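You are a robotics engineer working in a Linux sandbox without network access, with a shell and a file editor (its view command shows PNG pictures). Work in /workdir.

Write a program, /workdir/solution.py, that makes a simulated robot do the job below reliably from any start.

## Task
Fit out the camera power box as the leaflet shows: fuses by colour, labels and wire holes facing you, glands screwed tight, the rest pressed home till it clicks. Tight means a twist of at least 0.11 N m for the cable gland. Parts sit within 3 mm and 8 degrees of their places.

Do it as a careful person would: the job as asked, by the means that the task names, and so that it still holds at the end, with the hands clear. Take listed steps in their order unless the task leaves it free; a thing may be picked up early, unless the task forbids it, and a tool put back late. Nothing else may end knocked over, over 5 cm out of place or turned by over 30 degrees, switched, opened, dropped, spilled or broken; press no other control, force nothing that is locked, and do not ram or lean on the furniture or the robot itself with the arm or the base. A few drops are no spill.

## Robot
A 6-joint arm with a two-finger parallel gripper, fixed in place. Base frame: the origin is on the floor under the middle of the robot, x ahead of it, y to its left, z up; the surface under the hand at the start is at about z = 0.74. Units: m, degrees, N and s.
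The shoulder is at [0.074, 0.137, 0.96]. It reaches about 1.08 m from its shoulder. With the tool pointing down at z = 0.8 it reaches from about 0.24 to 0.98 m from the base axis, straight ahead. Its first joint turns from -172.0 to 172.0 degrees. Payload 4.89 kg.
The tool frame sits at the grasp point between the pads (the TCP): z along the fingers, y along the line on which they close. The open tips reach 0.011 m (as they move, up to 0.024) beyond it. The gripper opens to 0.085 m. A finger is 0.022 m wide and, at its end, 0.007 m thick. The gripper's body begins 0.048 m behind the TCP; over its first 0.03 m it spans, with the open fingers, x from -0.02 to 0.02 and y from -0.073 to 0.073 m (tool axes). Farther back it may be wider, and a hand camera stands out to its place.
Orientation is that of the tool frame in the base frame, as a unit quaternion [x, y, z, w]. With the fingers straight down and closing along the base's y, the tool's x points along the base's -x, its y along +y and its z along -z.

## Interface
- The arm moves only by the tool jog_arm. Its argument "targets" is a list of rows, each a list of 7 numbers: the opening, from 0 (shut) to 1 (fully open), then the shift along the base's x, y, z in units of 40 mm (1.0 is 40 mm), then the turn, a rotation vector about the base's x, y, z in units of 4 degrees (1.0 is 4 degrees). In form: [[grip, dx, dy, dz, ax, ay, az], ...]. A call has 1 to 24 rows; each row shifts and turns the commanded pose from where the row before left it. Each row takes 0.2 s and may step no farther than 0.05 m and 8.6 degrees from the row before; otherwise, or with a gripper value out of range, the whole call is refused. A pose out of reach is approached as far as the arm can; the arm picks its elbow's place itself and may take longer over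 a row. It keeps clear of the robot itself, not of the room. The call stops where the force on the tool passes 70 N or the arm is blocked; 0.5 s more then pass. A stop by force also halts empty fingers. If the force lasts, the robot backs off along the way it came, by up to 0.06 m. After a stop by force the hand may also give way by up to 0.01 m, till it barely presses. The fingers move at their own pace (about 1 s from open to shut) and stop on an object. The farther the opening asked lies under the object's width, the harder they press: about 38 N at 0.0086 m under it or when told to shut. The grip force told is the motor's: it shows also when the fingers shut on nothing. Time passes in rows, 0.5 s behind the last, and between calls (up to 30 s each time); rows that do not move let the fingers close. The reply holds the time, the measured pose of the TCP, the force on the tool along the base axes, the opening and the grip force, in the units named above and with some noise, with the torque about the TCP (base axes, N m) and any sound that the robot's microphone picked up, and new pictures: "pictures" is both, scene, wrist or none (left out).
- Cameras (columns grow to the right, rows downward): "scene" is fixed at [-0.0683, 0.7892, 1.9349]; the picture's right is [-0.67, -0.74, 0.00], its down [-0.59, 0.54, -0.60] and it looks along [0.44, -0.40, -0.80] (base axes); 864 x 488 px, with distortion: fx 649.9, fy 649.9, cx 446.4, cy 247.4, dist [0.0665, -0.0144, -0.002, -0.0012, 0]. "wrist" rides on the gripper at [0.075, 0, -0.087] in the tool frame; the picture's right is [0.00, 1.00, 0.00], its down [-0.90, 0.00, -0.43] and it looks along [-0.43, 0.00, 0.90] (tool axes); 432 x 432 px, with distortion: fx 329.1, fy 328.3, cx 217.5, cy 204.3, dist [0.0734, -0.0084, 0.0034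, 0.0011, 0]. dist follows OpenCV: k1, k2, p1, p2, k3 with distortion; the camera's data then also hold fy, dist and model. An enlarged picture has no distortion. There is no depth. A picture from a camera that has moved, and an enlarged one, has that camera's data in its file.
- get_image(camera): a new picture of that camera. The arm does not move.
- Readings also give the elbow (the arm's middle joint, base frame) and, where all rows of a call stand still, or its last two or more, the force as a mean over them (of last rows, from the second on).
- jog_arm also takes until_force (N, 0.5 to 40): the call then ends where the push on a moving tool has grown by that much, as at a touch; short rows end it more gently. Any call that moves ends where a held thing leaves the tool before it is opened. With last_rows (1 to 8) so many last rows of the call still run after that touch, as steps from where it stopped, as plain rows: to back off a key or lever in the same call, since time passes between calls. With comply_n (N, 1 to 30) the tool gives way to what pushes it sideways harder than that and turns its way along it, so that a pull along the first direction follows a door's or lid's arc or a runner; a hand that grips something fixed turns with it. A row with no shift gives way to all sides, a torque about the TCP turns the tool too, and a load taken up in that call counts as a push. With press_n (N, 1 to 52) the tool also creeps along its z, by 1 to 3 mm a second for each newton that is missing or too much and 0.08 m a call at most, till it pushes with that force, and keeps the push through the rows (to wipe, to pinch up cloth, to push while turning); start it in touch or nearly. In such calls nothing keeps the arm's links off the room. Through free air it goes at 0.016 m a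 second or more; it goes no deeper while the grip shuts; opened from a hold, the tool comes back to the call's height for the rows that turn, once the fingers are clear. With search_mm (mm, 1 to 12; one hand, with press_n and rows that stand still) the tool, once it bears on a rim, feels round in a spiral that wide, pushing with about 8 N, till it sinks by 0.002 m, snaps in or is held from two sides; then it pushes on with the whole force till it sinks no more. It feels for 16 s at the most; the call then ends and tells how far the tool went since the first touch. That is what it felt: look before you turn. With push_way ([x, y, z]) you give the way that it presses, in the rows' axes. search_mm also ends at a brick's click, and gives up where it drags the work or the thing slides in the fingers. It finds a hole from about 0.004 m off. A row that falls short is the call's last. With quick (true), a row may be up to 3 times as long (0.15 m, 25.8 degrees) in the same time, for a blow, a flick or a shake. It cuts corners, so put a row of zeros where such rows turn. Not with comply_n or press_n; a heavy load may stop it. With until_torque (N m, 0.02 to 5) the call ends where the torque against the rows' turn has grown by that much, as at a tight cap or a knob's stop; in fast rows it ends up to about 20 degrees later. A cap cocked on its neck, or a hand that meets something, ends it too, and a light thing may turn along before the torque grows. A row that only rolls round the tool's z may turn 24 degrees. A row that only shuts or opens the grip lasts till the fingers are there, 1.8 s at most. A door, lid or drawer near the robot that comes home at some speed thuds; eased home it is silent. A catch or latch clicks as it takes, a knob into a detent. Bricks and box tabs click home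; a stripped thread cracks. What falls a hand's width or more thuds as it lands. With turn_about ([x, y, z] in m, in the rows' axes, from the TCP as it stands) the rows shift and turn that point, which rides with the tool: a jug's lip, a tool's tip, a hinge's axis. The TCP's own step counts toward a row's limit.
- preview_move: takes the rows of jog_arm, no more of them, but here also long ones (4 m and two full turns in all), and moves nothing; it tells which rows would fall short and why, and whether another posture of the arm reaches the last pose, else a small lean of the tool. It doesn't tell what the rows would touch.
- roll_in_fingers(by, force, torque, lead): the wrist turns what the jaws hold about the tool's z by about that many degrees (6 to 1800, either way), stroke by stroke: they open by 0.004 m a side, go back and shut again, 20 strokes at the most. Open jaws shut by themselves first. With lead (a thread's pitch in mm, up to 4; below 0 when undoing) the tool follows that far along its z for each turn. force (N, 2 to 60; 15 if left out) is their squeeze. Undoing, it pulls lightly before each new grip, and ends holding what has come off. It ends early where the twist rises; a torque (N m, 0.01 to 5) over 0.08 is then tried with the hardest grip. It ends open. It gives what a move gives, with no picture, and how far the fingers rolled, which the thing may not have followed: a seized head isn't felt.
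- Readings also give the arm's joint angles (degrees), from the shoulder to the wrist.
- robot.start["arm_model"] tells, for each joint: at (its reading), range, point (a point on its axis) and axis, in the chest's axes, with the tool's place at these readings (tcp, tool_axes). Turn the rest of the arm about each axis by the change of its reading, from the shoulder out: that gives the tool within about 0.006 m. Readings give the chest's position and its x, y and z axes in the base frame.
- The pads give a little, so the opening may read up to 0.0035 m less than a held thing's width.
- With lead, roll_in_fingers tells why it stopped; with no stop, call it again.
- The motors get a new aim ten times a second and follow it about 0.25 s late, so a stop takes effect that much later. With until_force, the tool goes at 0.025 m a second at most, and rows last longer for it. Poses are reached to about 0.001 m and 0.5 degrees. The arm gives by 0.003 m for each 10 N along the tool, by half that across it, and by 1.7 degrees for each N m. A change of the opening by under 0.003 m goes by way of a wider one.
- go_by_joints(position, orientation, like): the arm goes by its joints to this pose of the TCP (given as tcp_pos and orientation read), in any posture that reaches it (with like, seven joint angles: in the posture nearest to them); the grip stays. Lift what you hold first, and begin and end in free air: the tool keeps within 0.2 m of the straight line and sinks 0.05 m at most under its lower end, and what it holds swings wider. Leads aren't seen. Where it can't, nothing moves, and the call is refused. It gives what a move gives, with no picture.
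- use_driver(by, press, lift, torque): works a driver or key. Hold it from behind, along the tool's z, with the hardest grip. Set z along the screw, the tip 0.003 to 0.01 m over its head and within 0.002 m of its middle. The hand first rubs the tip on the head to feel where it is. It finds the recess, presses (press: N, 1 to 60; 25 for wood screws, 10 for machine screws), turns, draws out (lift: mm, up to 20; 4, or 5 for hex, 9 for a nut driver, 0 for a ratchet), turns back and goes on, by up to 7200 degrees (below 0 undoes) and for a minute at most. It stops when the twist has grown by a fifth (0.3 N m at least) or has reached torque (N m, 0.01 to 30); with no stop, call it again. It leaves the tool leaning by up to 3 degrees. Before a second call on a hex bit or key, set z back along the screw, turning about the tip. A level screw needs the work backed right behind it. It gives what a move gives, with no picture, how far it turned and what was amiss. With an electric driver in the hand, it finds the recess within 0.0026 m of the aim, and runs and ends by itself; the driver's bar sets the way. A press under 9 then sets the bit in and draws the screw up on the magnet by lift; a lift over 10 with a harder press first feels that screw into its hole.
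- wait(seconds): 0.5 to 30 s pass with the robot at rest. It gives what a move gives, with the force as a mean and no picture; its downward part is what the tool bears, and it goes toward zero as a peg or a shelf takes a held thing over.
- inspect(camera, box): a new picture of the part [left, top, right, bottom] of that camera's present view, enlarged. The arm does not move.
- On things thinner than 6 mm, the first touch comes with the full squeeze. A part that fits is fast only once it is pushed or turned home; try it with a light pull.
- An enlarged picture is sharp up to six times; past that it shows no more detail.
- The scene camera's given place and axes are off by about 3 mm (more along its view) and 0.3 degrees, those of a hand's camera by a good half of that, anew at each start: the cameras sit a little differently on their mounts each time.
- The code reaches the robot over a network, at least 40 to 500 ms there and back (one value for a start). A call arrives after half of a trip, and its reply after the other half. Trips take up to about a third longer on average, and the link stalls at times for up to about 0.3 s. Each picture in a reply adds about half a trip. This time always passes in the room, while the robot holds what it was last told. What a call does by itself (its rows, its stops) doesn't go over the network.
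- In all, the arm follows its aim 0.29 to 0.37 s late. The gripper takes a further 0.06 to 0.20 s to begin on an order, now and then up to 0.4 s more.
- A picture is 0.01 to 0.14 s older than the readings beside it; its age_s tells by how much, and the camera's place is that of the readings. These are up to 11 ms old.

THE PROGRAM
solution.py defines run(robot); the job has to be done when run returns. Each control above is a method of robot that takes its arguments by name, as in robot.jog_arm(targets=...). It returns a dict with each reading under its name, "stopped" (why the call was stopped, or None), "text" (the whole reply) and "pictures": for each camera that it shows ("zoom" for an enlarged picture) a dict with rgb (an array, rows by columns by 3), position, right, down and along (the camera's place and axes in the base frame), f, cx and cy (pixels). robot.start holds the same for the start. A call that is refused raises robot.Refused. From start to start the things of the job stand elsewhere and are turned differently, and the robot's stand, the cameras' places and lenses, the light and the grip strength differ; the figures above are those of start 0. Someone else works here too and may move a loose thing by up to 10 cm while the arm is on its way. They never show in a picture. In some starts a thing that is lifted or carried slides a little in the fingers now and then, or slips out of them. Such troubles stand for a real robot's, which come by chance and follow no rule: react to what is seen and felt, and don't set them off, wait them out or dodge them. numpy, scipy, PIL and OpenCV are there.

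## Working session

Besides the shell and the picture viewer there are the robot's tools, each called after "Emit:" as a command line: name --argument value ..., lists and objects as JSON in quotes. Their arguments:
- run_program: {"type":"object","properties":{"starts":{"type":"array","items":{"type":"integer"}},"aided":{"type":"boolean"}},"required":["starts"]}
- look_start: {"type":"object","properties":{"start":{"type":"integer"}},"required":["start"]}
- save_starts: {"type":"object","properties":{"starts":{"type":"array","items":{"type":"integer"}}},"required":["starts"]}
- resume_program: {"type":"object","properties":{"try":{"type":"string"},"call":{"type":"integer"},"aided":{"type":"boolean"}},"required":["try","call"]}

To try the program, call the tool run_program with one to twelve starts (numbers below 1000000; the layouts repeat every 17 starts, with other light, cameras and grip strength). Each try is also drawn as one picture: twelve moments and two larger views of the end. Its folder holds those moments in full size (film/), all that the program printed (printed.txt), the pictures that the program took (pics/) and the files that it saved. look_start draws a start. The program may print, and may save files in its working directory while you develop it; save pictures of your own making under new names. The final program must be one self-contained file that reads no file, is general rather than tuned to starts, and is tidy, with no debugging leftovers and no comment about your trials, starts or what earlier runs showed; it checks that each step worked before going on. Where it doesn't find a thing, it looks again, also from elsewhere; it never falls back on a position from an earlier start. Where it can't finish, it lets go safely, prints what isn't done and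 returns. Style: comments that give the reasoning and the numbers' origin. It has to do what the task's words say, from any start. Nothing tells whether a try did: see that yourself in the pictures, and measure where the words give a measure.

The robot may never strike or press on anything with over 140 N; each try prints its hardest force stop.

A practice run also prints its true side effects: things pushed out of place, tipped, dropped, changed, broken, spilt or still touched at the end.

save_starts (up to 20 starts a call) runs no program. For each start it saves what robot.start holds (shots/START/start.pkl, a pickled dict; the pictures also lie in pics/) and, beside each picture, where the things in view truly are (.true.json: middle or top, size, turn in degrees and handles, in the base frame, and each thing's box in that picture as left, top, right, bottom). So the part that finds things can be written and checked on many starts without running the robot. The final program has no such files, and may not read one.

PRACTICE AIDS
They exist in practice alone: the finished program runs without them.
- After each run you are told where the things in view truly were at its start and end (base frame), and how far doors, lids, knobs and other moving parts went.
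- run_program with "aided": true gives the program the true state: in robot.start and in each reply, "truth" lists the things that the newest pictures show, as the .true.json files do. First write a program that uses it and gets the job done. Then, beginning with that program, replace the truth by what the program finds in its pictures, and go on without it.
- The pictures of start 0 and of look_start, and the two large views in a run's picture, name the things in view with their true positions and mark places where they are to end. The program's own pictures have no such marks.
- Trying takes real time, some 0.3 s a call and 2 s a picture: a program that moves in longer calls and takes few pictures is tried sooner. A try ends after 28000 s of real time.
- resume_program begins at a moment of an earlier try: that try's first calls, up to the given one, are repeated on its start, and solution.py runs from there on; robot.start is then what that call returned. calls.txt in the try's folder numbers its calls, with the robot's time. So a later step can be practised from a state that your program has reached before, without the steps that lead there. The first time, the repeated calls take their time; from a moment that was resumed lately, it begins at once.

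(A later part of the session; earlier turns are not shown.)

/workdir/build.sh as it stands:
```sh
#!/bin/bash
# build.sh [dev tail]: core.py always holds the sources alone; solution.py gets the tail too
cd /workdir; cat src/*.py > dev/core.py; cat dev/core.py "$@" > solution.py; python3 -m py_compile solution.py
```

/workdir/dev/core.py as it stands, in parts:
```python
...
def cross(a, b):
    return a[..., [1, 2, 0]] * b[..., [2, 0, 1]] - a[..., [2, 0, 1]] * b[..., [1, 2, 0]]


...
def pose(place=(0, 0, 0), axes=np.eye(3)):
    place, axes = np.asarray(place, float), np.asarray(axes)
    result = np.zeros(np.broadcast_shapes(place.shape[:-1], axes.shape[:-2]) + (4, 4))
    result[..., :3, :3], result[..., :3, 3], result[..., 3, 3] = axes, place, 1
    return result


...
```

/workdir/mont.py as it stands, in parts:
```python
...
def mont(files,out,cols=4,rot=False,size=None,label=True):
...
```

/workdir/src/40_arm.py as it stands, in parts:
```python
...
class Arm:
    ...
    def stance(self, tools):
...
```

```bash
cd /workdir && cat src/30_view.py src/35_fit.py
```

```text
# ---------------------------------------------------------------- pictures

def ramp(value, low, high):
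    return np.clip((value - low) / (high - low), 0, 1)


def blurred(image, sigma):
    return cv2.GaussianBlur(image, (0, 0), sigma)


class View:
    """A picture with its camera's pose, and the cuboids that may hide things in it."""

    def __init__(self, picture, correction=np.eye(4), hand=cuboids()):
        u, _, v = np.linalg.svd(np.c_[picture['right'], picture['down'], picture['along']])
        self.given = pose(picture['position'], u @ v)
        self.frame = self.given @ correction
        self.rgb = np.asarray(picture['rgb'], np.float32)
        self.focal = np.array([picture['f'], picture.get('fy', picture['f'])])
        self.centre = np.array([picture['cx'], picture['cy']])
        self.bulge = picture.get('dist', [0])[0]
        self.size = np.array(self.rgb.shape[1::-1])
        self.hand = self.blockers = hand
        self.cache = {}

    @property
    def eye(self):
        return self.frame[:3, 3]

    def project(self, points):
        local = (points - self.eye) @ self.frame[:3, :3]
        flat = local[..., :2] / np.maximum(local[..., 2:], 1e-3)
        if self.bulge:
            flat = flat * (1 + self.bulge * dot(flat, flat))[..., None]
        return flat * self.focal + self.centre

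    def rays(self, pixels):
        flat = (np.asarray(pixels, float) - self.centre) / self.focal
        flat = flat / (1 + self.bulge * dot(flat, flat))[..., None]
        return unit(flat @ self.frame[:3, :2].T + self.frame[:3, 2])

    def hit(self, pixels, height):
        rays = self.rays(pixels)
        return self.eye + rays * (height - self.eye[2]) / np.minimum(rays[..., 2:], -1e-3)

    def pixel_size(self, point):
        return max((point - self.eye) @ self.frame[:3, 2], 0.02) / self.focal[0]

    def frames(self, points, border=2):
        pixels = self.project(points)
        return ((pixels > border) & (pixels < self.size - 1 - border)).all(-1)

    def shows(self, points):
        return self.frames(points) & ~behind(points, self.eye, self.blockers)

    def sample(self, image, points):
        """The image's values at a table of points."""
        return cv2.remap(image, self.project(points).astype(np.float32), None,
                         cv2.INTER_LINEAR, borderMode=cv2.BORDER_REPLICATE)

    def contrast(self, sigma):
        """Brightness and two colour differences, weighted so that shadows count little."""
        if sigma not in self.cache:
            mix = np.float32([[0.33, 0.33, 0.33], [1.4, -1.4, 0], [0.8, 0.8, -1.6]])
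            self.cache[sigma] = cv2.transform(cv2.sqrt(blurred(self.rgb, sigma) + 4), mix)
        return self.cache[sigma]

    def edge_offsets(self, points, sideways, reach):
        """How far sideways of each point the best edge lies, and how sharp a step it is."""
        pixel = self.pixel_size(points.mean(0))
        stride = int(np.ceil(reach / pixel / 16))
        steps = around(max(reach, 3 * pixel) + 2 * stride * pixel, stride * pixel)
        profile = self.sample(self.contrast(0.5 + 0.6 * stride),
                              points[:, None] + steps[:, None] * sideways[:, None])
        slope = np.linalg.norm(profile[:, 2:] - profile[:, :-2], axis=2)
        before, here, after = slope[:, :-2], slope[:, 1:-1], slope[:, 2:]
        steps = steps[2:-2]
        peaks = here * ((here >= before) & (here >= after))
        best = (np.sqrt(peaks) * np.exp(-0.7 * (steps / steps[-1]) ** 2)).argmax(1)
        a, b, c = (v[np.arange(len(points)), best] for v in (before, peaks, after))
        between = np.clip(0.5 * (c - a) / np.maximum(2 * b - a - c, 1e-6), -0.5, 0.5)
        return steps[best] + between * stride * pixel, b


def level_grid(frame, xs, ys, z):
    """A table of points (mm) in a level plane of the frame: rows along x, columns along y."""
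    return apply(frame, grid(xs, ys, [z]) * MM).reshape(len(xs), len(ys), 3)


# ----------------------------------------------- the box and the calibration

TABLE_GUESS = 0.74     # given with the task; the calibration measures the true height


def greenness(view):
    r, g, b = cv2.split(blurred(view.rgb, 0.8))
    return ramp((g - np.maximum(r, b)) / (g + 10), 0.04, 0.14)


def rough_box(view):
    """The box's pose from its green board, which way round from the bands across it."""
    green, best = greenness(view), (0.3, None)
    closed = cv2.morphologyEx(np.uint8(green > 0.5), cv2.MORPH_CLOSE, np.ones((9, 9)))
    height = TABLE_GUESS - MAT[4] * MM
    ys = np.arange(-8, 117, 6)
    bare = np.vstack([grid([8, 16, 24, 60], ys, [BOARD_TOP]),
                      grid(np.arange(-80, 61, 10), [-16, 124], [BOARD_TOP])]) * MM
    covered = np.vstack([grid([LABEL_X, FUSE_X - 6, FUSE_X + 6, -92, 74], ys, [BOARD_TOP]),
                         grid(np.arange(-80, 61, 10), [-28], [BOARD_TOP])]) * MM
    shifts = grid(around(30 * MM, 3 * MM), around(30 * MM, 3 * MM), [0])
    for outline in cv2.findContours(closed, cv2.RETR_EXTERNAL, cv2.CHAIN_APPROX_SIMPLE)[0]:
        flat = view.hit(outline[:, 0], height + BOARD_TOP * MM)[:, :2]
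        middle, sides, heading = cv2.minAreaRect(np.float32(flat))
        if min(sides) < 0.11 or max(sides) > 0.2:
            continue
        for yaw in heading + (np.arange(4)[:, None] * 90 + around(9, 3)).ravel():
            axes = turn(Z, yaw)
            box = pose([*middle, height] - axes @ cuboids(BOARD)[0, 0] * [1, 1, 0], axes)
            on, off = (view.sample(green, apply(box, p) + shifts[:, None]).mean(1)
                       for p in (bare, covered))
            score = on - off
            if score.max() > best[0]:
                best = score.max(), shifted(box, shifts[score.argmax()])
    return best[1]


def locate_labels(view, box, swing):
    """The box's pose as one close view shows it, by correlating the two rows of labels."""
    green, best = greenness(view), (0.45, None)
    xs, ys, margin = np.arange(-82, 26, 0.5), np.arange(-18, 126, 0.5), 40
    x, y = np.meshgrid(xs, ys, indexing='ij')
    in_column = abs(y[..., None] - np.array(COLUMNS)).min(2) < 10.5
    marked = in_column & ((abs(x - LABEL_X) < 5.5) | (abs(x + 74) < 3))
    template = np.float32(~marked & ((abs(x - FUSE_X) > 12) | (abs(y - COLUMNS[2]) > 64)))
    wide = [v[0] + 0.5 * np.arange(-margin, len(v) + margin) for v in (xs, ys)]
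    for yaw in around(swing, 1.0):
        frame = box @ turned_about(cuboids(BOARD)[0, 0], turn(Z, yaw))
        match = cv2.matchTemplate(view.sample(green, level_grid(frame, *wide, BOARD_TOP)),
                                  template, cv2.TM_CCOEFF_NORMED)
        _, score, _, (column, row) = cv2.minMaxLoc(match)
        if score > best[0]:
            best = score, frame @ pose(np.array([row - margin, column - margin, 0]) * 0.5 * MM)
    return best[1]


def calibrate(views, boxes):
    """The camera's correction and the box's pose that make all views agree.

    Each edge found of a label spans a plane through the lens, in which the
    model's edge has to lie. Also gives the mean distance that is left.
    """
    marks, planes = board_marks(), []
    for view, box in zip(views, boxes):
        box = refine(marks, box, [view], (1.5, 0.8), resting(box))
        points, sideways, _ = marks.seen_edges(apply(inverse(box), view.eye))
        there, sideways = apply(box, points), sideways @ box[:3, :3].T
        offsets, steps = view.edge_offsets(there, sideways, 0.8 * MM)
        sight = unit(there + offsets[:, None] * sideways - view.eye)
        normals = unit(sideways - sight * dot(sideways, sight)[:, None]) @ view.frame[:3, :3]
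        good = view.shows(there) & (steps > 0.8) & (abs(offsets) < 0.9 * MM)
        planes.append((view.given, points[good], normals[good]))

    def unpack(v):
        return (pose(v[:3] * MM, turn(v[3:6], 1)), boxes[0] @ pose(v[6:9] * MM, turn(Z, v[9])))

    def misfit(v):
        correction, box = unpack(v)
        return np.concatenate([dot(apply(inverse(given @ correction) @ box, points), normals) / MM
                               for given, points, normals in planes])

    found = least_squares(misfit, np.zeros(10), loss='soft_l1', f_scale=0.2, diff_step=None)
    return *unpack(found.x), abs(found.fun).mean() * MM


# ------------------------------------------------- fitting shapes to pictures

def belief(frame, shifts, turns, axes=np.eye(3)):
    """A pose believed to so many mm along, and so many degrees about, the given axes."""
    weights = np.zeros((6, 6))
    weights[:3, :3] = axes / (np.array(shifts) * MM) ** 2 @ axes.T
    weights[3:, 3:] = axes / np.radians(turns) ** 2 @ axes.T
    return frame, weights


def resting(frame):
    """Free to slide and turn on what it stands on, and no more."""
    return belief(frame, (30, 30, 0.02), (0.02, 0.02, 30))


def loose(frame):
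    return belief(frame, (10, 10, 5), (15, 15, 30))


def refine(shape, frame, views, reaches, prior):
    """Moves the shape till its edges lie on those of the pictures, sought ever nearer (mm)."""
    believed, trust = prior
    for reach in np.array(reaches) * MM:
        middle, rows, gaps, weights = apply(frame, shape.middle), [], [], []
        for view in views:
            points, sideways, clear = shape.seen_edges(apply(inverse(frame), view.eye))
            points, sideways = apply(frame, points), sideways @ frame[:3, :3].T
            seen = view.shows(points)
            if seen.sum() > 5:
                points, sideways = points[seen], sideways[seen]
                offsets, steps = view.edge_offsets(points, sideways, reach)
                rows.append(np.c_[sideways, cross(points - middle, sideways)])
                gaps.append(offsets)
                # Neighbours err alike, so a view counts as 20 samples good to 0.1 mm.
                weights.append(ramp(steps, 0.08, 0.6) * np.where(clear[seen], 1, 0.3)
                               * 20 / len(seen) / (0.1 * MM) ** 2)
        if not rows:
            break
        rows, gaps, weights = np.vstack(rows), np.concatenate(gaps), np.concatenate(weights)
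        back = np.r_[apply(believed, shape.middle) - middle,
                     np.radians(turn_between(frame, believed))]
        change = np.zeros(6)
        for scale in reach * np.array([1, 0.5, 0.3, 0.25]):
            robust = rows.T * weights / (1 + ((gaps - rows @ change) / scale) ** 2) ** 2
            change = np.linalg.solve(robust @ rows + trust, robust @ gaps + trust @ back)
        frame = shifted(turned_about(middle, turn(np.degrees(change[3:]), 1)) @ frame, change[:3])
    return frame
```

```bash
cd /workdir && cat src/40_arm.py dev/t1.py dev/x.py mont.py
```

```text
# ---------------------------------------------------------------- the robot

OPEN = 0.085
DOWN = np.diag([-1.0, 1.0, -1.0])      # the tool's axes with the fingers straight down


def tip(width):
    """How far the fingertips reach past the TCP: they swing on links 57.5 mm long."""
    return np.sqrt(0.0575 ** 2 - (width / 2 - 0.0057) ** 2) - 0.0332


def fingers(width, inner=None):
    """Both fingers as cuboids in the tool frame, swept from an inner width to this one."""
    a, b, t = (width if inner is None else inner) / 2 / MM, width / 2 / MM, tip(width) / MM
    # The pad, the finger that tapers behind it, and the linkage.
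    parts = [(11, a, b + 7.5, t - 38, t), (8, a + 6, b + 17, t - 17, t - 5),
             (9, a + 6, b + 24, t - 30, t - 17), (14, a + 3, b + 33, t - 42, t - 30),
             (20, a + 1, max(b + 33, 66), -100, t - 42)]
    return cuboids(*[(-x, x, side * y0, side * y1, z0, z1)
                     for x, y0, y1, z0, z1 in parts for side in (-1, 1)])


# Palm, housing, camera, the block opposite it, and the wrist, each with a few mm to spare.
HAND_BODY = cuboids((-21, 21, -42, 42, -80, -48), (-40, 40, -42, 42, -190, -78),
                    (35, 104, -20, 20, -123, -76), (-64, -35, -20, 20, -122, -70),
                    (-50, 50, -50, 50, -305, -190))


class Arm:
    """Kinematics of the six joints, in the posture that the arm starts in.

    A pose is also told as a 'stance': the base's turn, the first wrist joint's
    distance and height, the wrist's pitch, and the last two joints' angles.
    Every pose on the straight way between two stances can be reached.
    """

    def __init__(self, start):
        model, chest = start['arm_model'], np.array(start['chest position'])
        points, sideways = np.array(model['point']), np.array(model['axis'][1])
        links = np.diff(points[[1, 3, 4, 6]], axis=0)
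        links -= np.outer(links @ sideways, sideways)
        self.upper, self.fore, self.wrist = np.linalg.norm(links, axis=1)
        self.base = chest + points[0]
        self.offset = (points[6] - points[0]) @ sideways
        self.hand = np.linalg.norm(np.array(model['tcp']) - points[6])

    def stance(self, tools):
        along = tools[..., :3, 2]
        centre = tools[..., :3, 3] - self.hand * along - self.base
        distance = np.maximum(np.hypot(centre[..., 0], centre[..., 1]), self.offset)
        swing = np.arctan2(centre[..., 1], centre[..., 0]) - np.arcsin(self.offset / distance)
        ahead, left = self._plane(swing)
        link = unit(cross(along, left))
        joint = centre - self.wrist * link
        roll = np.arctan2(-dot(tools[..., :3, 0], cross(along, link)), -dot(tools[..., :3, 0], link))
        return np.stack([swing, dot(joint, ahead), joint[..., 2],
                         np.arctan2(link[..., 2], dot(link, ahead)),
                         np.arcsin(np.clip(dot(along, left), -1, 1)), roll], -1)

    @staticmethod
    def _plane(swing):
        c, s = np.cos(swing)[..., None], np.sin(swing)[..., None]
        return c * X + s * Y, c * Y - s * X

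    def _wrist(self, stances):
        ahead, left = self._plane(stances[..., 0])
        link = np.cos(stances[..., 3:4]) * ahead + np.sin(stances[..., 3:4]) * Z
        return pose(self.base + stances[..., 1:2] * ahead + stances[..., 2:3] * Z,
                    np.stack([link, left, cross(link, left)], -1))

    def tool(self, stances):
        link, left, up, joint = np.moveaxis(self._wrist(stances)[..., :3, :], -1, 0)
        lean, roll = stances[..., 4:5], stances[..., 5:6]
        along = np.sin(lean) * left - np.cos(lean) * up
        x = -np.cos(roll) * link - np.sin(roll) * cross(along, link)
        return pose(joint + self.wrist * link + self.hand * along,
                    np.stack([x, cross(along, x), along], -1))

    def reaches(self, tools, spare=0.0):
        """Within the joints' ranges, and short of the stretched elbow; spare 1 keeps further in."""
        swing, distance, height, pitch, lean, roll = np.moveaxis(self.stance(tools), -1, 0)
        return ((np.hypot(distance, height) < self.upper + self.fore - (5 + 7 * spare) * MM)
                & (distance > 0.16) & (abs(swing) < 2.4) & (abs(pitch) < 1.4) & (abs(lean) < 1.2)
                & (abs(roll) < np.radians(169 - 7 * spare)))

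    def bodies(self, tools, hand):
        """The hand's cuboids and the two wrist housings, at each of the tool's poses."""
        housings = cuboids((-65, 60, -55, 55, -55, 55), (-55, 55, -190, -50, -55, 55))
        return np.concatenate([placed(tools, np.vstack([hand, HAND_BODY])),
                               placed(self._wrist(self.stance(tools)), housings)], -3)


class Hand:
    """Moves the tool and takes its pictures."""

    def __init__(self, robot):
        self.robot, self.arm = robot, Arm(robot.start)
        self.sounds = ''
        self._take(robot.start)
        self.opening = self.width
        self.correction = np.eye(4)
        self.lens = View(robot.get_image(camera='wrist')['pictures']['wrist'])
        self.mount = inverse(self.tool) @ self.lens.frame

    def _take(self, reply):
        self.reply, self.width = reply, reply['width']
        self.tool = pose(reply['tcp_pos'], Rotation.from_quat(reply['orientation']).as_matrix())
        self.force = np.array(reply.get('mean force', reply['force']))
        self.sounds += ' '.join(line for line in reply['text'].splitlines() if 'sound' in line)
        return reply

    def call(self, control, **arguments):
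        return self._take(getattr(self.robot, control)(**arguments))

    def row(self, shift=(0, 0, 0), degrees=(0, 0, 0)):
        return [float(v) for v in (np.clip(self.opening / OPEN, 0, 1), *np.divide(shift, 0.04),
                                   *np.divide(degrees, 4))]

    def jog(self, rows, **options):
        for first in range(0, len(rows), 24):
            reply = self.call('jog_arm', targets=rows[first:first + 24], **options)
            if reply['stopped'] or 'out of reach' in reply['text']:
                return False
        return True

    def follow(self, tools, stride=0.045, **options):
        """Goes through the poses, counted from the measured one; False if it was stopped."""
        rows, last = [], self.tool
        for tool in tools:
            shift, degrees = tool[:3, 3] - last[:3, 3], turn_between(last, tool)
            count = int(max(np.linalg.norm(shift) / stride, np.linalg.norm(degrees) / 8.5)) + 1
            rows += [self.row(shift / count, degrees / count)] * count
            last = tool
        return self.jog(rows, **options)

    def settle(self, tool, within=0.25 * MM):
        """The arm stops up to 4 mm off its aim but reads true, so the rest is made up."""
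        for _ in range(5):
            if (np.linalg.norm(tool[:3, 3] - self.tool[:3, 3]) < within
                    and np.linalg.norm(turn_between(self.tool, tool)) < 0.5):
                break
            self.follow([tool])

    def grip(self, opening):
        self.opening = opening
        self.jog([self.row()])

    def look(self, point=None, radius=None, window=None):
        """An enlarged picture of a ball round a point, or of a window of the camera's view."""
        if window is None:
            self.lens.frame = self.tool @ self.mount @ self.correction
            full = self.lens.size.min()
            half = np.clip(radius / self.lens.pixel_size(point), full / 12, full / 2)
            middle = np.clip(self.lens.project(point), half, self.lens.size - half)
            window = [*(middle - half), *(middle + half)]
        reply = self.robot.inspect(camera='wrist', box=[int(round(v)) for v in window])
        hand = placed(self.tool, np.vstack([fingers(self.width), HAND_BODY[:1]]))
        return View(reply['pictures']['zoom'], self.correction, hand)

    def aimed(self, point, distance, axes, pixel=(216, 130)):
        """The tool's pose that shows the point at a pixel, by default above the fingers."""
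        camera = self.mount @ self.correction
        sight = unit(np.r_[(pixel - self.lens.centre) / self.lens.focal, 1])
        return pose(point - axes @ apply(camera, sight * distance), axes)


from core import *
import pickle,time
np.set_printoptions(precision=2,suppress=True,linewidth=200)
for s in range(17):
    st=pickle.load(open(f'../shots/{s}/start.pkl','rb'))
    r=[rough_box(View(st['pictures'][c])) for c in ('scene','wrist')]
    print(s,[None if b is None else ((b[:2,3]*1e3).round().tolist(),turn_between(np.eye(4),b)[2].round(1).item()) for b in r],end='; ' if s%2 else '\n')
for s in (0,1,5,10):
    st=pickle.load(open(f'../shots/{s}/start.pkl','rb')); D=pickle.load(open(f'../runs/004_start{s}/out.pkl','rb'))
    t=time.time(); box=rough_box(View(st['pictures']['scene']))
    vs=[View(D['pcb%d'%k]) for k in range(9)]
    box=locate_labels(vs[0],box,6); bs=[locate_labels(v,box,0) for v in vs]
    for sel in (range(9),(0,2,6,5),(1,2,4,6,0)):
        sel=[i for i in sel if bs[i] is not None]
        c,b,e=calibrate([vs[i] for i in sel],[bs[i] for i in sel]); print(s,len(sel),c[:3,3]*1e3,turn_between(np.eye(4),c),b[:3,3]*1e3,turn_between(np.eye(4),b)[2].round(2),round(e*1e3,3))
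    arm=Arm(st)
    if s==0:
      for k in (1,2,3,7):
        rd=D['pcb%d'%k]['reading']; T=pose(rd['tcp_pos'],Rotation.from_quat(rd['orientation']).as_matrix()); q=arm.stance(T)
        print(np.degrees(q[[0,3,4,5]]),q[1:3],rd['joint angles'],abs(arm.tool(q)-T).max())
print(time.time()-t,arm.upper,arm.fore,arm.wrist,arm.offset,arm.hand)
import numpy as np, cv2, pickle, os, time
from scipy.spatial.transform import Rotation as Rot
DOWN=Rot.from_quat([0,1,0,0]).as_matrix()
CP=np.array([0.075,0,-0.087]); CA=np.array([-0.4297,0,0.903])
def rz(a): return Rot.from_euler('z',a,degrees=True).as_matrix()
def ry(a): return Rot.from_euler('y',a,degrees=True).as_matrix()
def rx(a): return Rot.from_euler('x',a,degrees=True).as_matrix()
def proj(c,P):
    P=np.asarray(P,float)-c['position']; x=P@c['right']/(P@c['along']); y=P@c['down']/(P@c['along'])
    if 'dist' in c:
        k1,k2,p1,p2,k3=c['dist']; r=x*x+y*y; s=1+k1*r+k2*r*r
        x,y=x*s+2*p1*x*y+p2*(r+2*x*x),y*s+p1*(r+2*y*y)+2*p2*x*y
    return np.stack([c['f']*x+c['cx'],c.get('fy',c['f'])*y+c['cy']],-1)
class X:
    def __init__(s,robot):
        s.r=robot; s.p=np.array(robot.start['tcp_pos']); s.R=Rot.from_quat(robot.start['orientation']).as_matrix(); s.g=1.0; s.out={}; s.last=robot.start
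        s.lens=dict(f=329.1,fy=328.3,cx=217.5,cy=204.3,dist=[0.0734,-0.0084,0.0034,0.0011,0])
        if 'wrist' in robot.start.get('pictures',{}): s.lens={k:robot.start['pictures']['wrist'][k] for k in s.lens}
    def show(s,r,tag=''):
        s.last=r
        extra=[l for l in r['text'].split('\n') if not l.startswith(('time_s','tcp_pos','orientation','force:','torque:','width','grip_force','joint angles','elbow','chest','joints allow','truth'))]
        print(tag,'t',r['time_s'],'p',r['tcp_pos'],'e',np.round((np.array(r['tcp_pos'])-s.p)*1000,1),np.round(np.degrees((Rot.from_quat(r['orientation'])*Rot.from_matrix(s.R).inv()).as_rotvec()),2),'F',r['force'],'T',r['torque'],'w',r['width'],r['grip_force'],r['stopped'],extra)
        return r
    def go(s,p=None,R=None,g=None,step=0.04,hold=0,tag='',**k):
        p=s.p if p is None else np.array(p,float); g=s.g if g is None else g; R=s.R if R is None else R
        d=p-s.p; w=np.degrees(Rot.from_matrix(R@s.R.T).as_rotvec())
        n=int(max(1,np.ceil(np.linalg.norm(d)/step),np.ceil(np.linalg.norm(w)/8)))
        rows=[[g,*(d/n/0.04),*(w/n/4)]]*n+[[g,0,0,0,0,0,0]]*hold
        for i in range(0,len(rows),24):
            r=s.r.jog_arm(targets=rows[i:i+24],**k)
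            if r['stopped'] or 'out of reach' in r['text']: break
        s.p,s.R,s.g=p,R,g
        s.show(r,tag)
        if r['stopped'] or 'press_n' in k or 'out of reach' in r['text']:
            s.p=np.array(r['tcp_pos']); s.R=Rot.from_quat(r['orientation']).as_matrix()
        return r
    def view(s,P,dist,yaw=0,tilt=0):
        "camera looks at P; tilt 0 = straight down, 25.4 = tool vertical"
        R=rz(yaw)@ry(25.45-tilt)@DOWN
        s.go(np.array(P)-R@CA*dist-R@CP,R,hold=2)
    def cam(s):
        R=Rot.from_quat(s.last['orientation']).as_matrix(); p=np.array(s.last['tcp_pos'])
        return dict(s.lens,position=p+R@CP,along=R@CA,right=R[:,1],down=np.cross(R@CA,R[:,1]))
    def pic(s,n,box=None):
        r=s.r.get_image(camera='wrist') if box is None else s.r.inspect(camera='wrist',box=box)
        p=list(r['pictures'].values())[0]; p['truth']=r.get('truth'); p['reading']={k:v for k,v in s.last.items() if k not in('pictures','truth')}
        s.out[n]=p; cv2.imwrite(n+'.png',p['rgb'][:,:,::-1]); return p
    def zoom(s,n,P,size):
        c=s.cam(); u=proj(c,P); h=max(36,size/2*329/((np.array(P)-c['position'])@c['along'])); h=min(h,216)
        u=np.clip(u,h,432-h)
        return s.pic(n,[int(round(v)) for v in (u[0]-h,u[1]-h,u[0]+h,u[1]+h)])
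    def save(s): pickle.dump(s.out,open('out.pkl','wb'))
import sys, cv2, numpy as np, glob, os
def mont(files,out,cols=4,rot=False,size=None,label=True):
    ims=[]
    for f in files:
        im=cv2.imread(f) if isinstance(f,str) else f.copy()
        if rot: im=im[::-1,::-1].copy()
        if size: im=cv2.resize(im,(size,size),interpolation=cv2.INTER_AREA)
        if label and isinstance(f,str): cv2.putText(im,os.path.basename(f)[:-4],(4,16),0,0.5,(0,255,255),1)
        ims.append(im)
    h=max(i.shape[0] for i in ims); w=max(i.shape[1] for i in ims)
    ims=[cv2.copyMakeBorder(i,0,h-i.shape[0],0,w-i.shape[1],0) for i in ims]
    while len(ims)%cols: ims.append(ims[0]*0)
    cv2.imwrite(out,np.vstack([np.hstack(ims[i:i+cols]) for i in range(0,len(ims),cols)]))
if __name__=='__main__':
    mont(sys.argv[3:],sys.argv[1],int(sys.argv[2]))
```

View /workdir/start0/pics/000_scene.png

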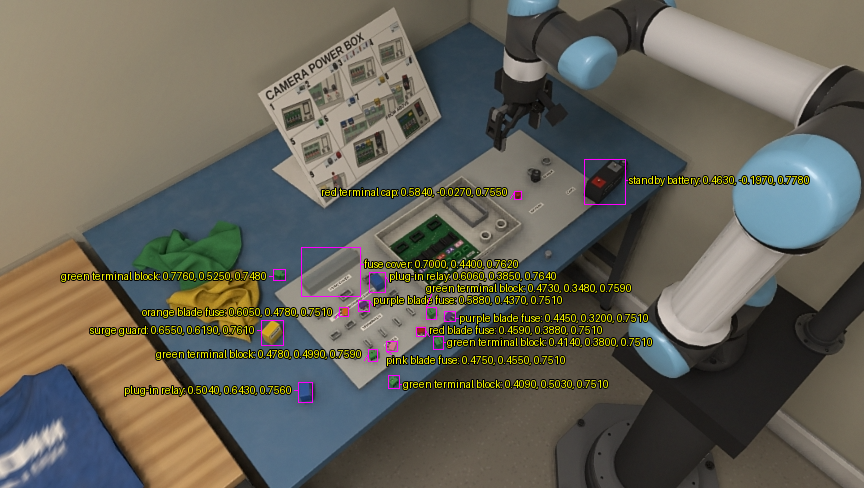

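```bash
cd /workdir && python3 - <<'E'
import pickle,json,glob
st=pickle.load(open('shots/0/start.pkl','rb'))
for k,v in st.items():
    if k not in('pictures','text'): print(k,v)
D=pickle.load(open('runs/003_start0/out.pkl','rb'));print(list(D))
D=pickle.load(open('runs/004_start0/out.pkl','rb'));print(list(D))
print(open(glob.glob('shots/0/pics/*scene.true.json')[0]).read()[:900])
E
ls v | head -80; nproc
```

```text
stopped None
time_s 0.0
tcp_pos [0.5133, 0.0879, 1.0776]
orientation [0.0, 1.0, 0.0, 0.0]
force [1.1, -0.4, 0.3]
torque [-0.01, 0.03, -0.01]
width 0.0852
grip_force 0.1
joint angles [-5.9, -6.1, 0.0, 105.3, 99.2, 90.0, -6.0]
elbow [0.0164, 0.0125, 1.384]
chest position [0.0001, -0.0, 0.9601]
chest axes [[1.0, 0.0004, 0.0], [-0.0004, 1.0, 0.0], [0.0, 0.0, 1.0]]
arm_model {'at': [-5.94, -6.1, 0.0, 105.31, 99.21, 90.0, -5.96], 'range': [[-170.0, 170.0], [-95.0, 112.0], [0.0, 0.0], [2.0, 164.0], [-66.0, 273.0], [-170.0, 170.0], [-175.0, 175.0]], 'point': [[0.06, 0.0, 0.0], [0.0743, 0.1373, 0.0], [0.0743, 0.1373, 0.0], [0.0158, 0.0116, 0.4226], [0.4007, -0.0284, 0.3598], [0.4138, 0.0979, 0.3598], [0.5133, 0.0876, 0.2599]], 'axis': [[0.0, 0.0, 1.0], [0.1034, 0.9946, 0.0], [0.0, 0.0, 0.0], [0.1034, 0.9946, 0.0], [-0.1034, -0.9946, 0.0], [-0.9946, 0.1034, 0.0], [0.0, 0.0, -1.0]], 'slides': [False, False, False, False, False, False, False], 'tcp': [0.5133, 0.0876, 0.1178], 'tool_axes': [[-1.0, -0.0004, 0.0], [-0.0004, 1.0, 0.0], [0.0, 0.0, -1.0]]}
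['leaf', 'leaf00', 'leaf01', 'leaf02', 'leaf03', 'leaf04', 'leaf05', 'leaf06', 'leaf07', 'leaf08', 'leaf09', 'leaf10', 'leaf11', 'fuse_0', 'fuse_1', 'fuse_2', 'fuse_3', 'tb_0', 'tb_1', 'tb_2', 'tb_3', 'tblie_0', 'tblie_1', 'tblie_2', 'tblie_3', 'relay_0', 'relay_1', 'relay_2', 'relay_3', 'surge_0', 'surge_1', 'surge_2', 'surge_3', 'cover_0', 'cover_1', 'cover_2', 'cover_3', 'cap_0', 'cap_1', 'cap_2', 'cap_3', 'gland_0', 'gland_1', 'gland_2', 'gland_3', 'bat_0', 'bat_1', 'bat_2', 'bat_3']
['full0', 'pcb0', 'a0', 'b0', 'c0', 'g0', 'y0', 'full1', 'pcb1', 'a1', 'b1', 'c1', 'g1', 'y1', 'full2', 'pcb2', 'a2', 'b2', 'c2', 'g2', 'y2', 'full3', 'pcb3', 'full4', 'pcb4', 'full5', 'pcb5', 'full6', 'pcb6', 'a6', 'b6', 'c6', 'g6', 'y6', 'full7', 'pcb7', 'full8', 'pcb8', 'Hfull0', 'H0', 'h0', 'Hfull1', 'H1', 'h1', 'Hfull2', 'H2', 'h2', 'Gfull0', 'G0', 'Gfull1', 'G1', 'Gfull2', 'G2', 'fing100', 'fingz100', 'fing070', 'fingz070', 'fing050', 'fingz050', 'fing035', 'fingz035', 'fing022', 'fingz022', 'fing010', 'fingz010', 'fing000', 'fingz000', 'hand0', 'hand1', 'hand2', 'hand3']
{"time_s": 0.0, "things": [{"name": "standby battery", "centre": [0.463, -0.197, 0.778], "size": [0.043, 0.097, 0.06], "yaw": 5.0, "tilt": 0, "foot_top_z": [0.748, 0.808], "box": [584, 159, 625, 204]}, {"name": "purple blade fuse", "centre": [0.445, 0.32, 0.751], "size": [0.005, 0.019, 0.019], "yaw": 6.0, "tilt": 90, "foot_top_z": [0.748, 0.753], "box": [444, 311, 455, 321]}, {"name": "green terminal block", "centre": [0.776, 0.525, 0.748], "size": [0.015, 0.014, 0.023], "yaw": -2.0, "tilt": 90, "foot_top_z": [0.74, 0.755], "box": [273, 269, 285, 280]}, {"name": "orange blade fuse", "centre": [0.605, 0.478, 0.751], "size": [0.005, 0.019, 0.019], "yaw": -126.0, "tilt": 90, "foot_top_z": [0.748, 0.753], "box": [339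, 307, 348, 316]}, {"name": "green terminal block", "centre": [0.414, 0.38, 0.751], "size": [0.015, 0.014, 0.023], "yaw": 165.0, "tilt": 0, "foot_top_z": [0.74, 0.763], "box": [4
a.png
b.png
c.png
list.txt
sc0.png
sc1.png
sc2.png
wr.png
2
```

```bash
cd /workdir && python3 - <<'E'
import re
s=open('src/40_arm.py').read()
old=s[s.index("        links = np.diff(points[[1, 3, 4, 6]]"):s.index("    def stance(self")]
new='''        tcp, along = np.array(model['tcp']), np.array(model['axis'][6])
        # The wrist's centre is where the last two axes meet.
        self.hand = (tcp - points[5]) @ along
        centre = tcp - self.hand * along
        links = np.diff([*points[[1, 3, 4]], centre], axis=0)
        links -= np.outer(links @ sideways, sideways)
        self.upper, self.fore, self.wrist = np.linalg.norm(links, axis=1)
        self.base = chest + points[0]
        self.offset = (centre - points[0]) @ sideways

'''
open('src/40_arm.py','w').write(s.replace(old,new))
E
./build.sh && cd dev && python3 t1.py | tail -18; cd ..; python3 - <<'E'
from mont import mont
mont([f'runs/003_start0/{n}_{k}.png' for n in ('fuse','tb','tblie') for k in range(4)],'v/a.png',4)
mont([f'runs/003_start0/{n}_{k}.png' for n in ('relay','surge','cover') for k in range(4)],'v/b.png',4)
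mont([f'runs/003_start0/{n}_{k}.png' for n in ('cap','gland','bat') for k in range(4)],'v/c.png',4)
E
```

```text
15 [([658.0, 335.0], 0.1), None]; 16 [([704.0, 225.0], 0.3), None]
0 9 [-0.99  1.05 -2.94] [-0.05 -0.08  0.17] [603.83 179.42 748.26] -0.21 0.184
0 4 [-0.33  0.93 -3.08] [-0.11 -0.22  0.27] [603.9  179.4  748.43] -0.34 0.174
0 5 [-1.17  1.39 -2.97] [ 0.01 -0.04  0.17] [603.89 179.49 748.3 ] -0.18 0.168
[ 8.09 14.44 -2.13  7.7 ] [0.3  0.15] [8.1, 2.7, 0.0, 131.4, 148.6, 92.1, 7.7] 0.13266628420274293
[-10.01   0.19  14.54 -90.09] [0.37 0.18] [-10.0, 9.0, 0.0, 119.4, 128.6, 75.5, -90.0] 0.13195799283408144
[   4.73    0.36   -0.01 -145.25] [0.44 0.15] [4.7, 19.1, 0.0, 110.2, 129.7, 90.0, -145.2] 0.13354095967046925
[  7.55   0.4    0.32 147.67] [0.46 0.18] [7.6, 18.7, 0.0, 105.7, 124.8, 89.7, 147.7] 0.13283615923820108
1 9 [1.41 1.45 1.53] [-0.07 -0.08  0.4 ] [656.07 178.44 747.92] -0.31 0.229
1 4 [1.33 1.63 1.6 ] [-0.04 -0.04  0.14] [656.14 178.65 747.87] -0.05 0.214
1 5 [2.59 1.71 1.3 ] [-0.04 -0.31  0.44] [656.08 178.39 748.  ] -0.43 0.212
5 9 [-0.31 -1.29 -1.36] [-0.   -0.02  0.26] [655.55 129.13 748.36] -0.37 0.229
5 4 [-0.66 -1.51 -1.42] [-0.07  0.08 -0.08] [655.65 129.38 748.46] -0.01 0.215
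5 5 [ 0.65 -0.69 -1.55] [ 0.1  -0.2   0.43] [655.53 129.03 748.44] -0.57 0.208
10 9 [0.5  1.23 4.31] [-0.04 -0.13  0.56] [553.88 179.   748.16] -0.59 0.312
10 4 [-0.48  1.25  4.18] [-0.07  0.09 -0.14] [554.16 179.29 748.32] 0.18 0.306
10 5 [1.11 2.43 4.2 ] [ 0.18 -0.27  0.49] [553.97 178.86 748.25] -0.58 0.289
0.5262207984924316 0.4249693135024302 0.39206501549192574 0.09999433470874318 0.133978058857059 0.24206486
```

View /workdir/v/a.png

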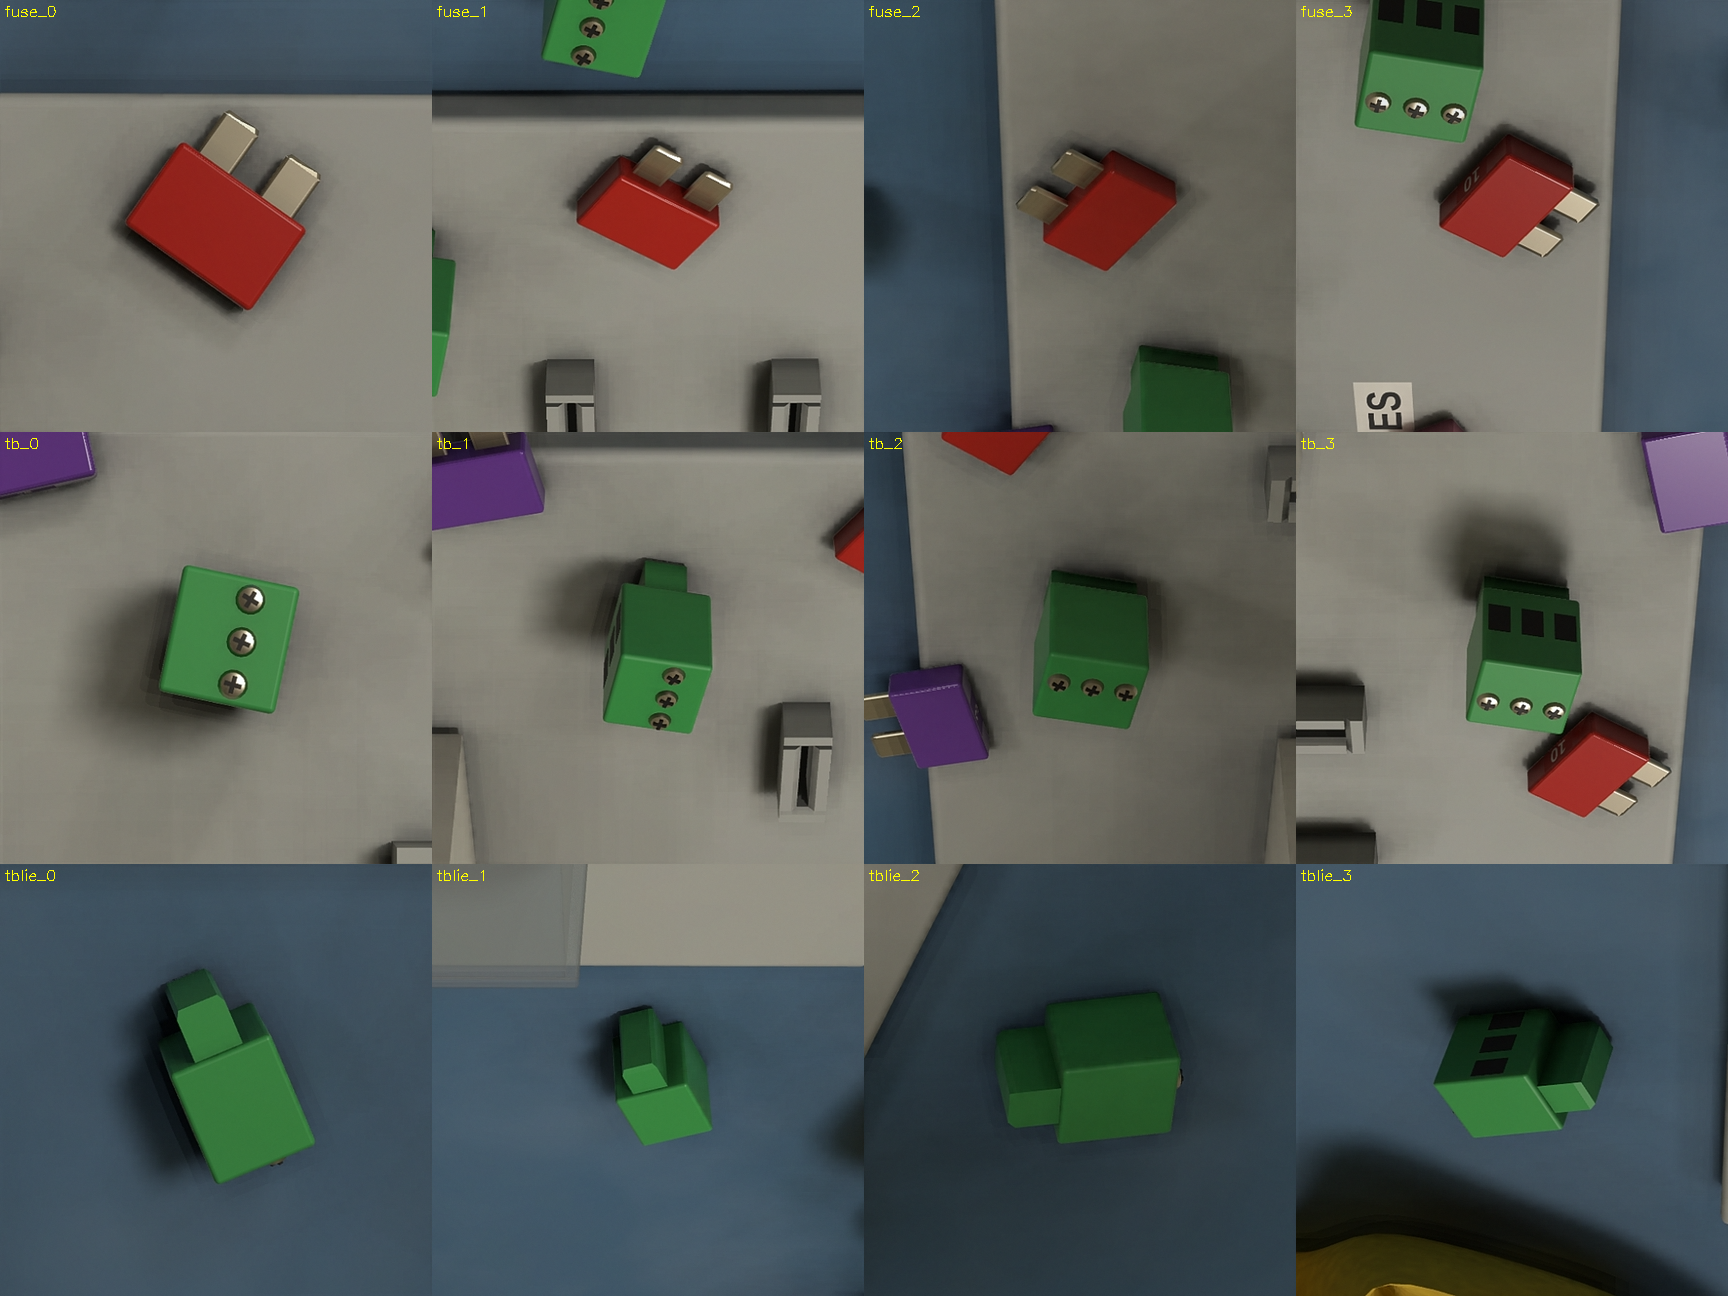

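```bash
cd /workdir && python3 - <<'E'
s=open('src/40_arm.py').read()
s=s.replace("""        return pose(self.base + stances[..., 1:2] * ahead + stances[..., 2:3] * Z,
                    np.stack([link, left, cross(link, left)], -1))""","""        joint = self.base + stances[..., 1:2] * ahead + self.offset * left + stances[..., 2:3] * Z
        return pose(joint, np.stack([link, left, cross(link, left)], -1))""")
open('src/40_arm.py','w').write(s)
E
./build.sh && cd dev && python3 t1.py | tail -14 | head -4; cat m1.py ba.py
```

```text
[ 8.09 14.44 -2.13  7.7 ] [0.3  0.15] [8.1, 2.7, 0.0, 131.4, 148.6, 92.1, 7.7] 4.440892098500626e-16
[-10.01   0.19  14.54 -90.09] [0.37 0.18] [-10.0, 9.0, 0.0, 119.4, 128.6, 75.5, -90.0] 7.771561172376096e-16
[   4.73    0.36   -0.01 -145.25] [0.44 0.15] [4.7, 19.1, 0.0, 110.2, 129.7, 90.0, -145.2] 3.3306690738754696e-16
[  7.55   0.4    0.32 147.67] [0.46 0.18] [7.6, 18.7, 0.0, 105.7, 124.8, 89.7, 147.7] 1.1102230246251565e-16
from ba import *
np.set_printoptions(precision=1,suppress=True,linewidth=200)
D=pickle.load(open('../runs/004_start0/out.pkl','rb')); D.update(pickle.load(open('../runs/003_start0/out.pkl','rb'))); x=np.load('cal0.npy'); C={n:fix(c,x) for n,c in D.items()}
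def T(n,**k):
    P,e=tri([(C[a],b) for a,b in k.items()]); print(n,P*1e3,e); return P
def H(n,v,z,*uv):
    P=hit(C[v],np.array(uv),z)*1e3; print(n,P[:,:2].round(1).tolist()); return P
import numpy as np, cv2, pickle, sys, itertools
from scipy.optimize import least_squares
from scipy.spatial.transform import Rotation as Rot
from x import proj
def axes(c):
    R=np.stack([c['right'],c['down'],c['along']],1); u,_,v=np.linalg.svd(R); return u@v
def fix(c,x):
    R=axes(c); R2=R@Rot.from_rotvec(x[3:6]).as_matrix()
    d=dict(c,position=c['position']+R@x[:3],right=R2[:,0],down=R2[:,1],along=R2[:,2])
    if len(x)>7: d['f']=c['f']*(1+x[7])
    return d
def rect(c,x0,x1,y0,y1,z,res):
    X,Y=np.meshgrid(np.arange(x0,x1,res),np.arange(y0,y1,res),indexing='ij')
    uv=proj(c,np.stack([X,Y,X*0+z],-1)).astype(np.float32)
    return cv2.remap(c['rgb'],uv[...,0],uv[...,1],cv2.INTER_LINEAR),uv
def ray(c,uv):
    uv=np.asarray(uv,float)
    return (uv[...,:1]-c['cx'])/c['f']*c['right']+(uv[...,1:]-c['cy'])/c['f']*c['down']+c['along']
def hit(c,uv,z):
    d=ray(c,uv); return c['position']+d*((z-c['position'][2])/d[...,2:])
def tri(obs):
    A=np.zeros((3,3));b=np.zeros(3)
    for c,uv in obs:
        d=ray(c,uv); d/=np.linalg.norm(d); M=np.eye(3)-np.outer(d,d); A+=M; b+=M@c['position']
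    P=np.linalg.solve(A,b); return P,[round(float(np.linalg.norm(proj(c,P)-uv)),1) for c,uv in obs]
if __name__=='__main__':
  for s,o in ((0,(0,0)),(1,(.05,0)),(5,(.05,-.05)),(10,(-.05,0))):
    D=pickle.load(open(f'../runs/004_start{s}/out.pkl','rb'))
    names=[n for n in D if n.startswith('pcb') or n[0] in 'ab']
    sift=cv2.SIFT_create(); F={}
    for n in names:
        im,uv=rect(D[n],.50+o[0],.68+o[0],.13+o[1],.30+o[1],.757,.0002)
        k,d=sift.detectAndCompute(cv2.cvtColor(im,cv2.COLOR_RGB2GRAY),None)
        p=np.array([q.pt for q in k])-0.25; P=np.c_[.5+o[0]+p[:,1]*.0002,.13+o[1]+p[:,0]*.0002,p[:,0]*0+.757]
        xx=P[:,0]-o[0]
        F[n]=(P,proj(D[n],P),d)
    M=[]
    for a,b in itertools.combinations(names,2):
        m=[m for m,n in cv2.BFMatcher().knnMatch(F[a][2],F[b][2],2) if m.distance<.8*n.distance and np.linalg.norm(F[a][0][m.queryIdx]-F[b][0][m.trainIdx])<.009]
        if len(m)<15: continue
        i=np.array([q.queryIdx for q in m]); j=np.array([q.trainIdx for q in m])
        H,ok=cv2.estimateAffinePartial2D(F[a][0][i,:2]*1e3,F[b][0][j,:2]*1e3,ransacReprojThreshold=.2); ok=ok.ravel()>0
        if ok.sum()>10: M.append((a,b,F[a][1][i[ok]],F[b][1][j[ok]]))
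    def res(x):
        C={n:fix(D[n],x) for n in names}
        return np.concatenate([(hit(C[a],u,x[6])-hit(C[b],v,x[6]))[:,:2].ravel() for a,b,u,v in M])*1e3
    for n in (8,7):
        r=least_squares(res,np.r_[np.zeros(6),.757,0][:n],loss='soft_l1',f_scale=.1,x_scale=1e-3)
        print(s,len(M),np.round(r.x[:3]*1e3,2),np.round(np.degrees(r.x[3:6]),3),np.round(r.x[6:],5),'rms',np.sqrt(np.mean(r.fun**2)).round(3))
    np.save(f'cal{s}.npy',r.x)
    c=fix(D['fingz000'],r.x); rd=c['reading']; R=Rot.from_quat(rd['orientation']).as_matrix()
    print('   mount true',np.round(R.T@(c['position']-rd['tcp_pos'])*1e3,1),np.round(R.T@c['along'],4),'given',np.round(R.T@(D['fingz000']['position']-rd['tcp_pos'])*1e3,1))
    if s==0:
        C={n:fix(D[n],r.x) for n in names}
        print([(b,np.round((hit(C[a],u,r.x[6])-hit(C[b],v,r.x[6]))[:,:2].mean(0)*1e3,2).tolist()) for a,b,u,v in M if a=='pcb0'])
```

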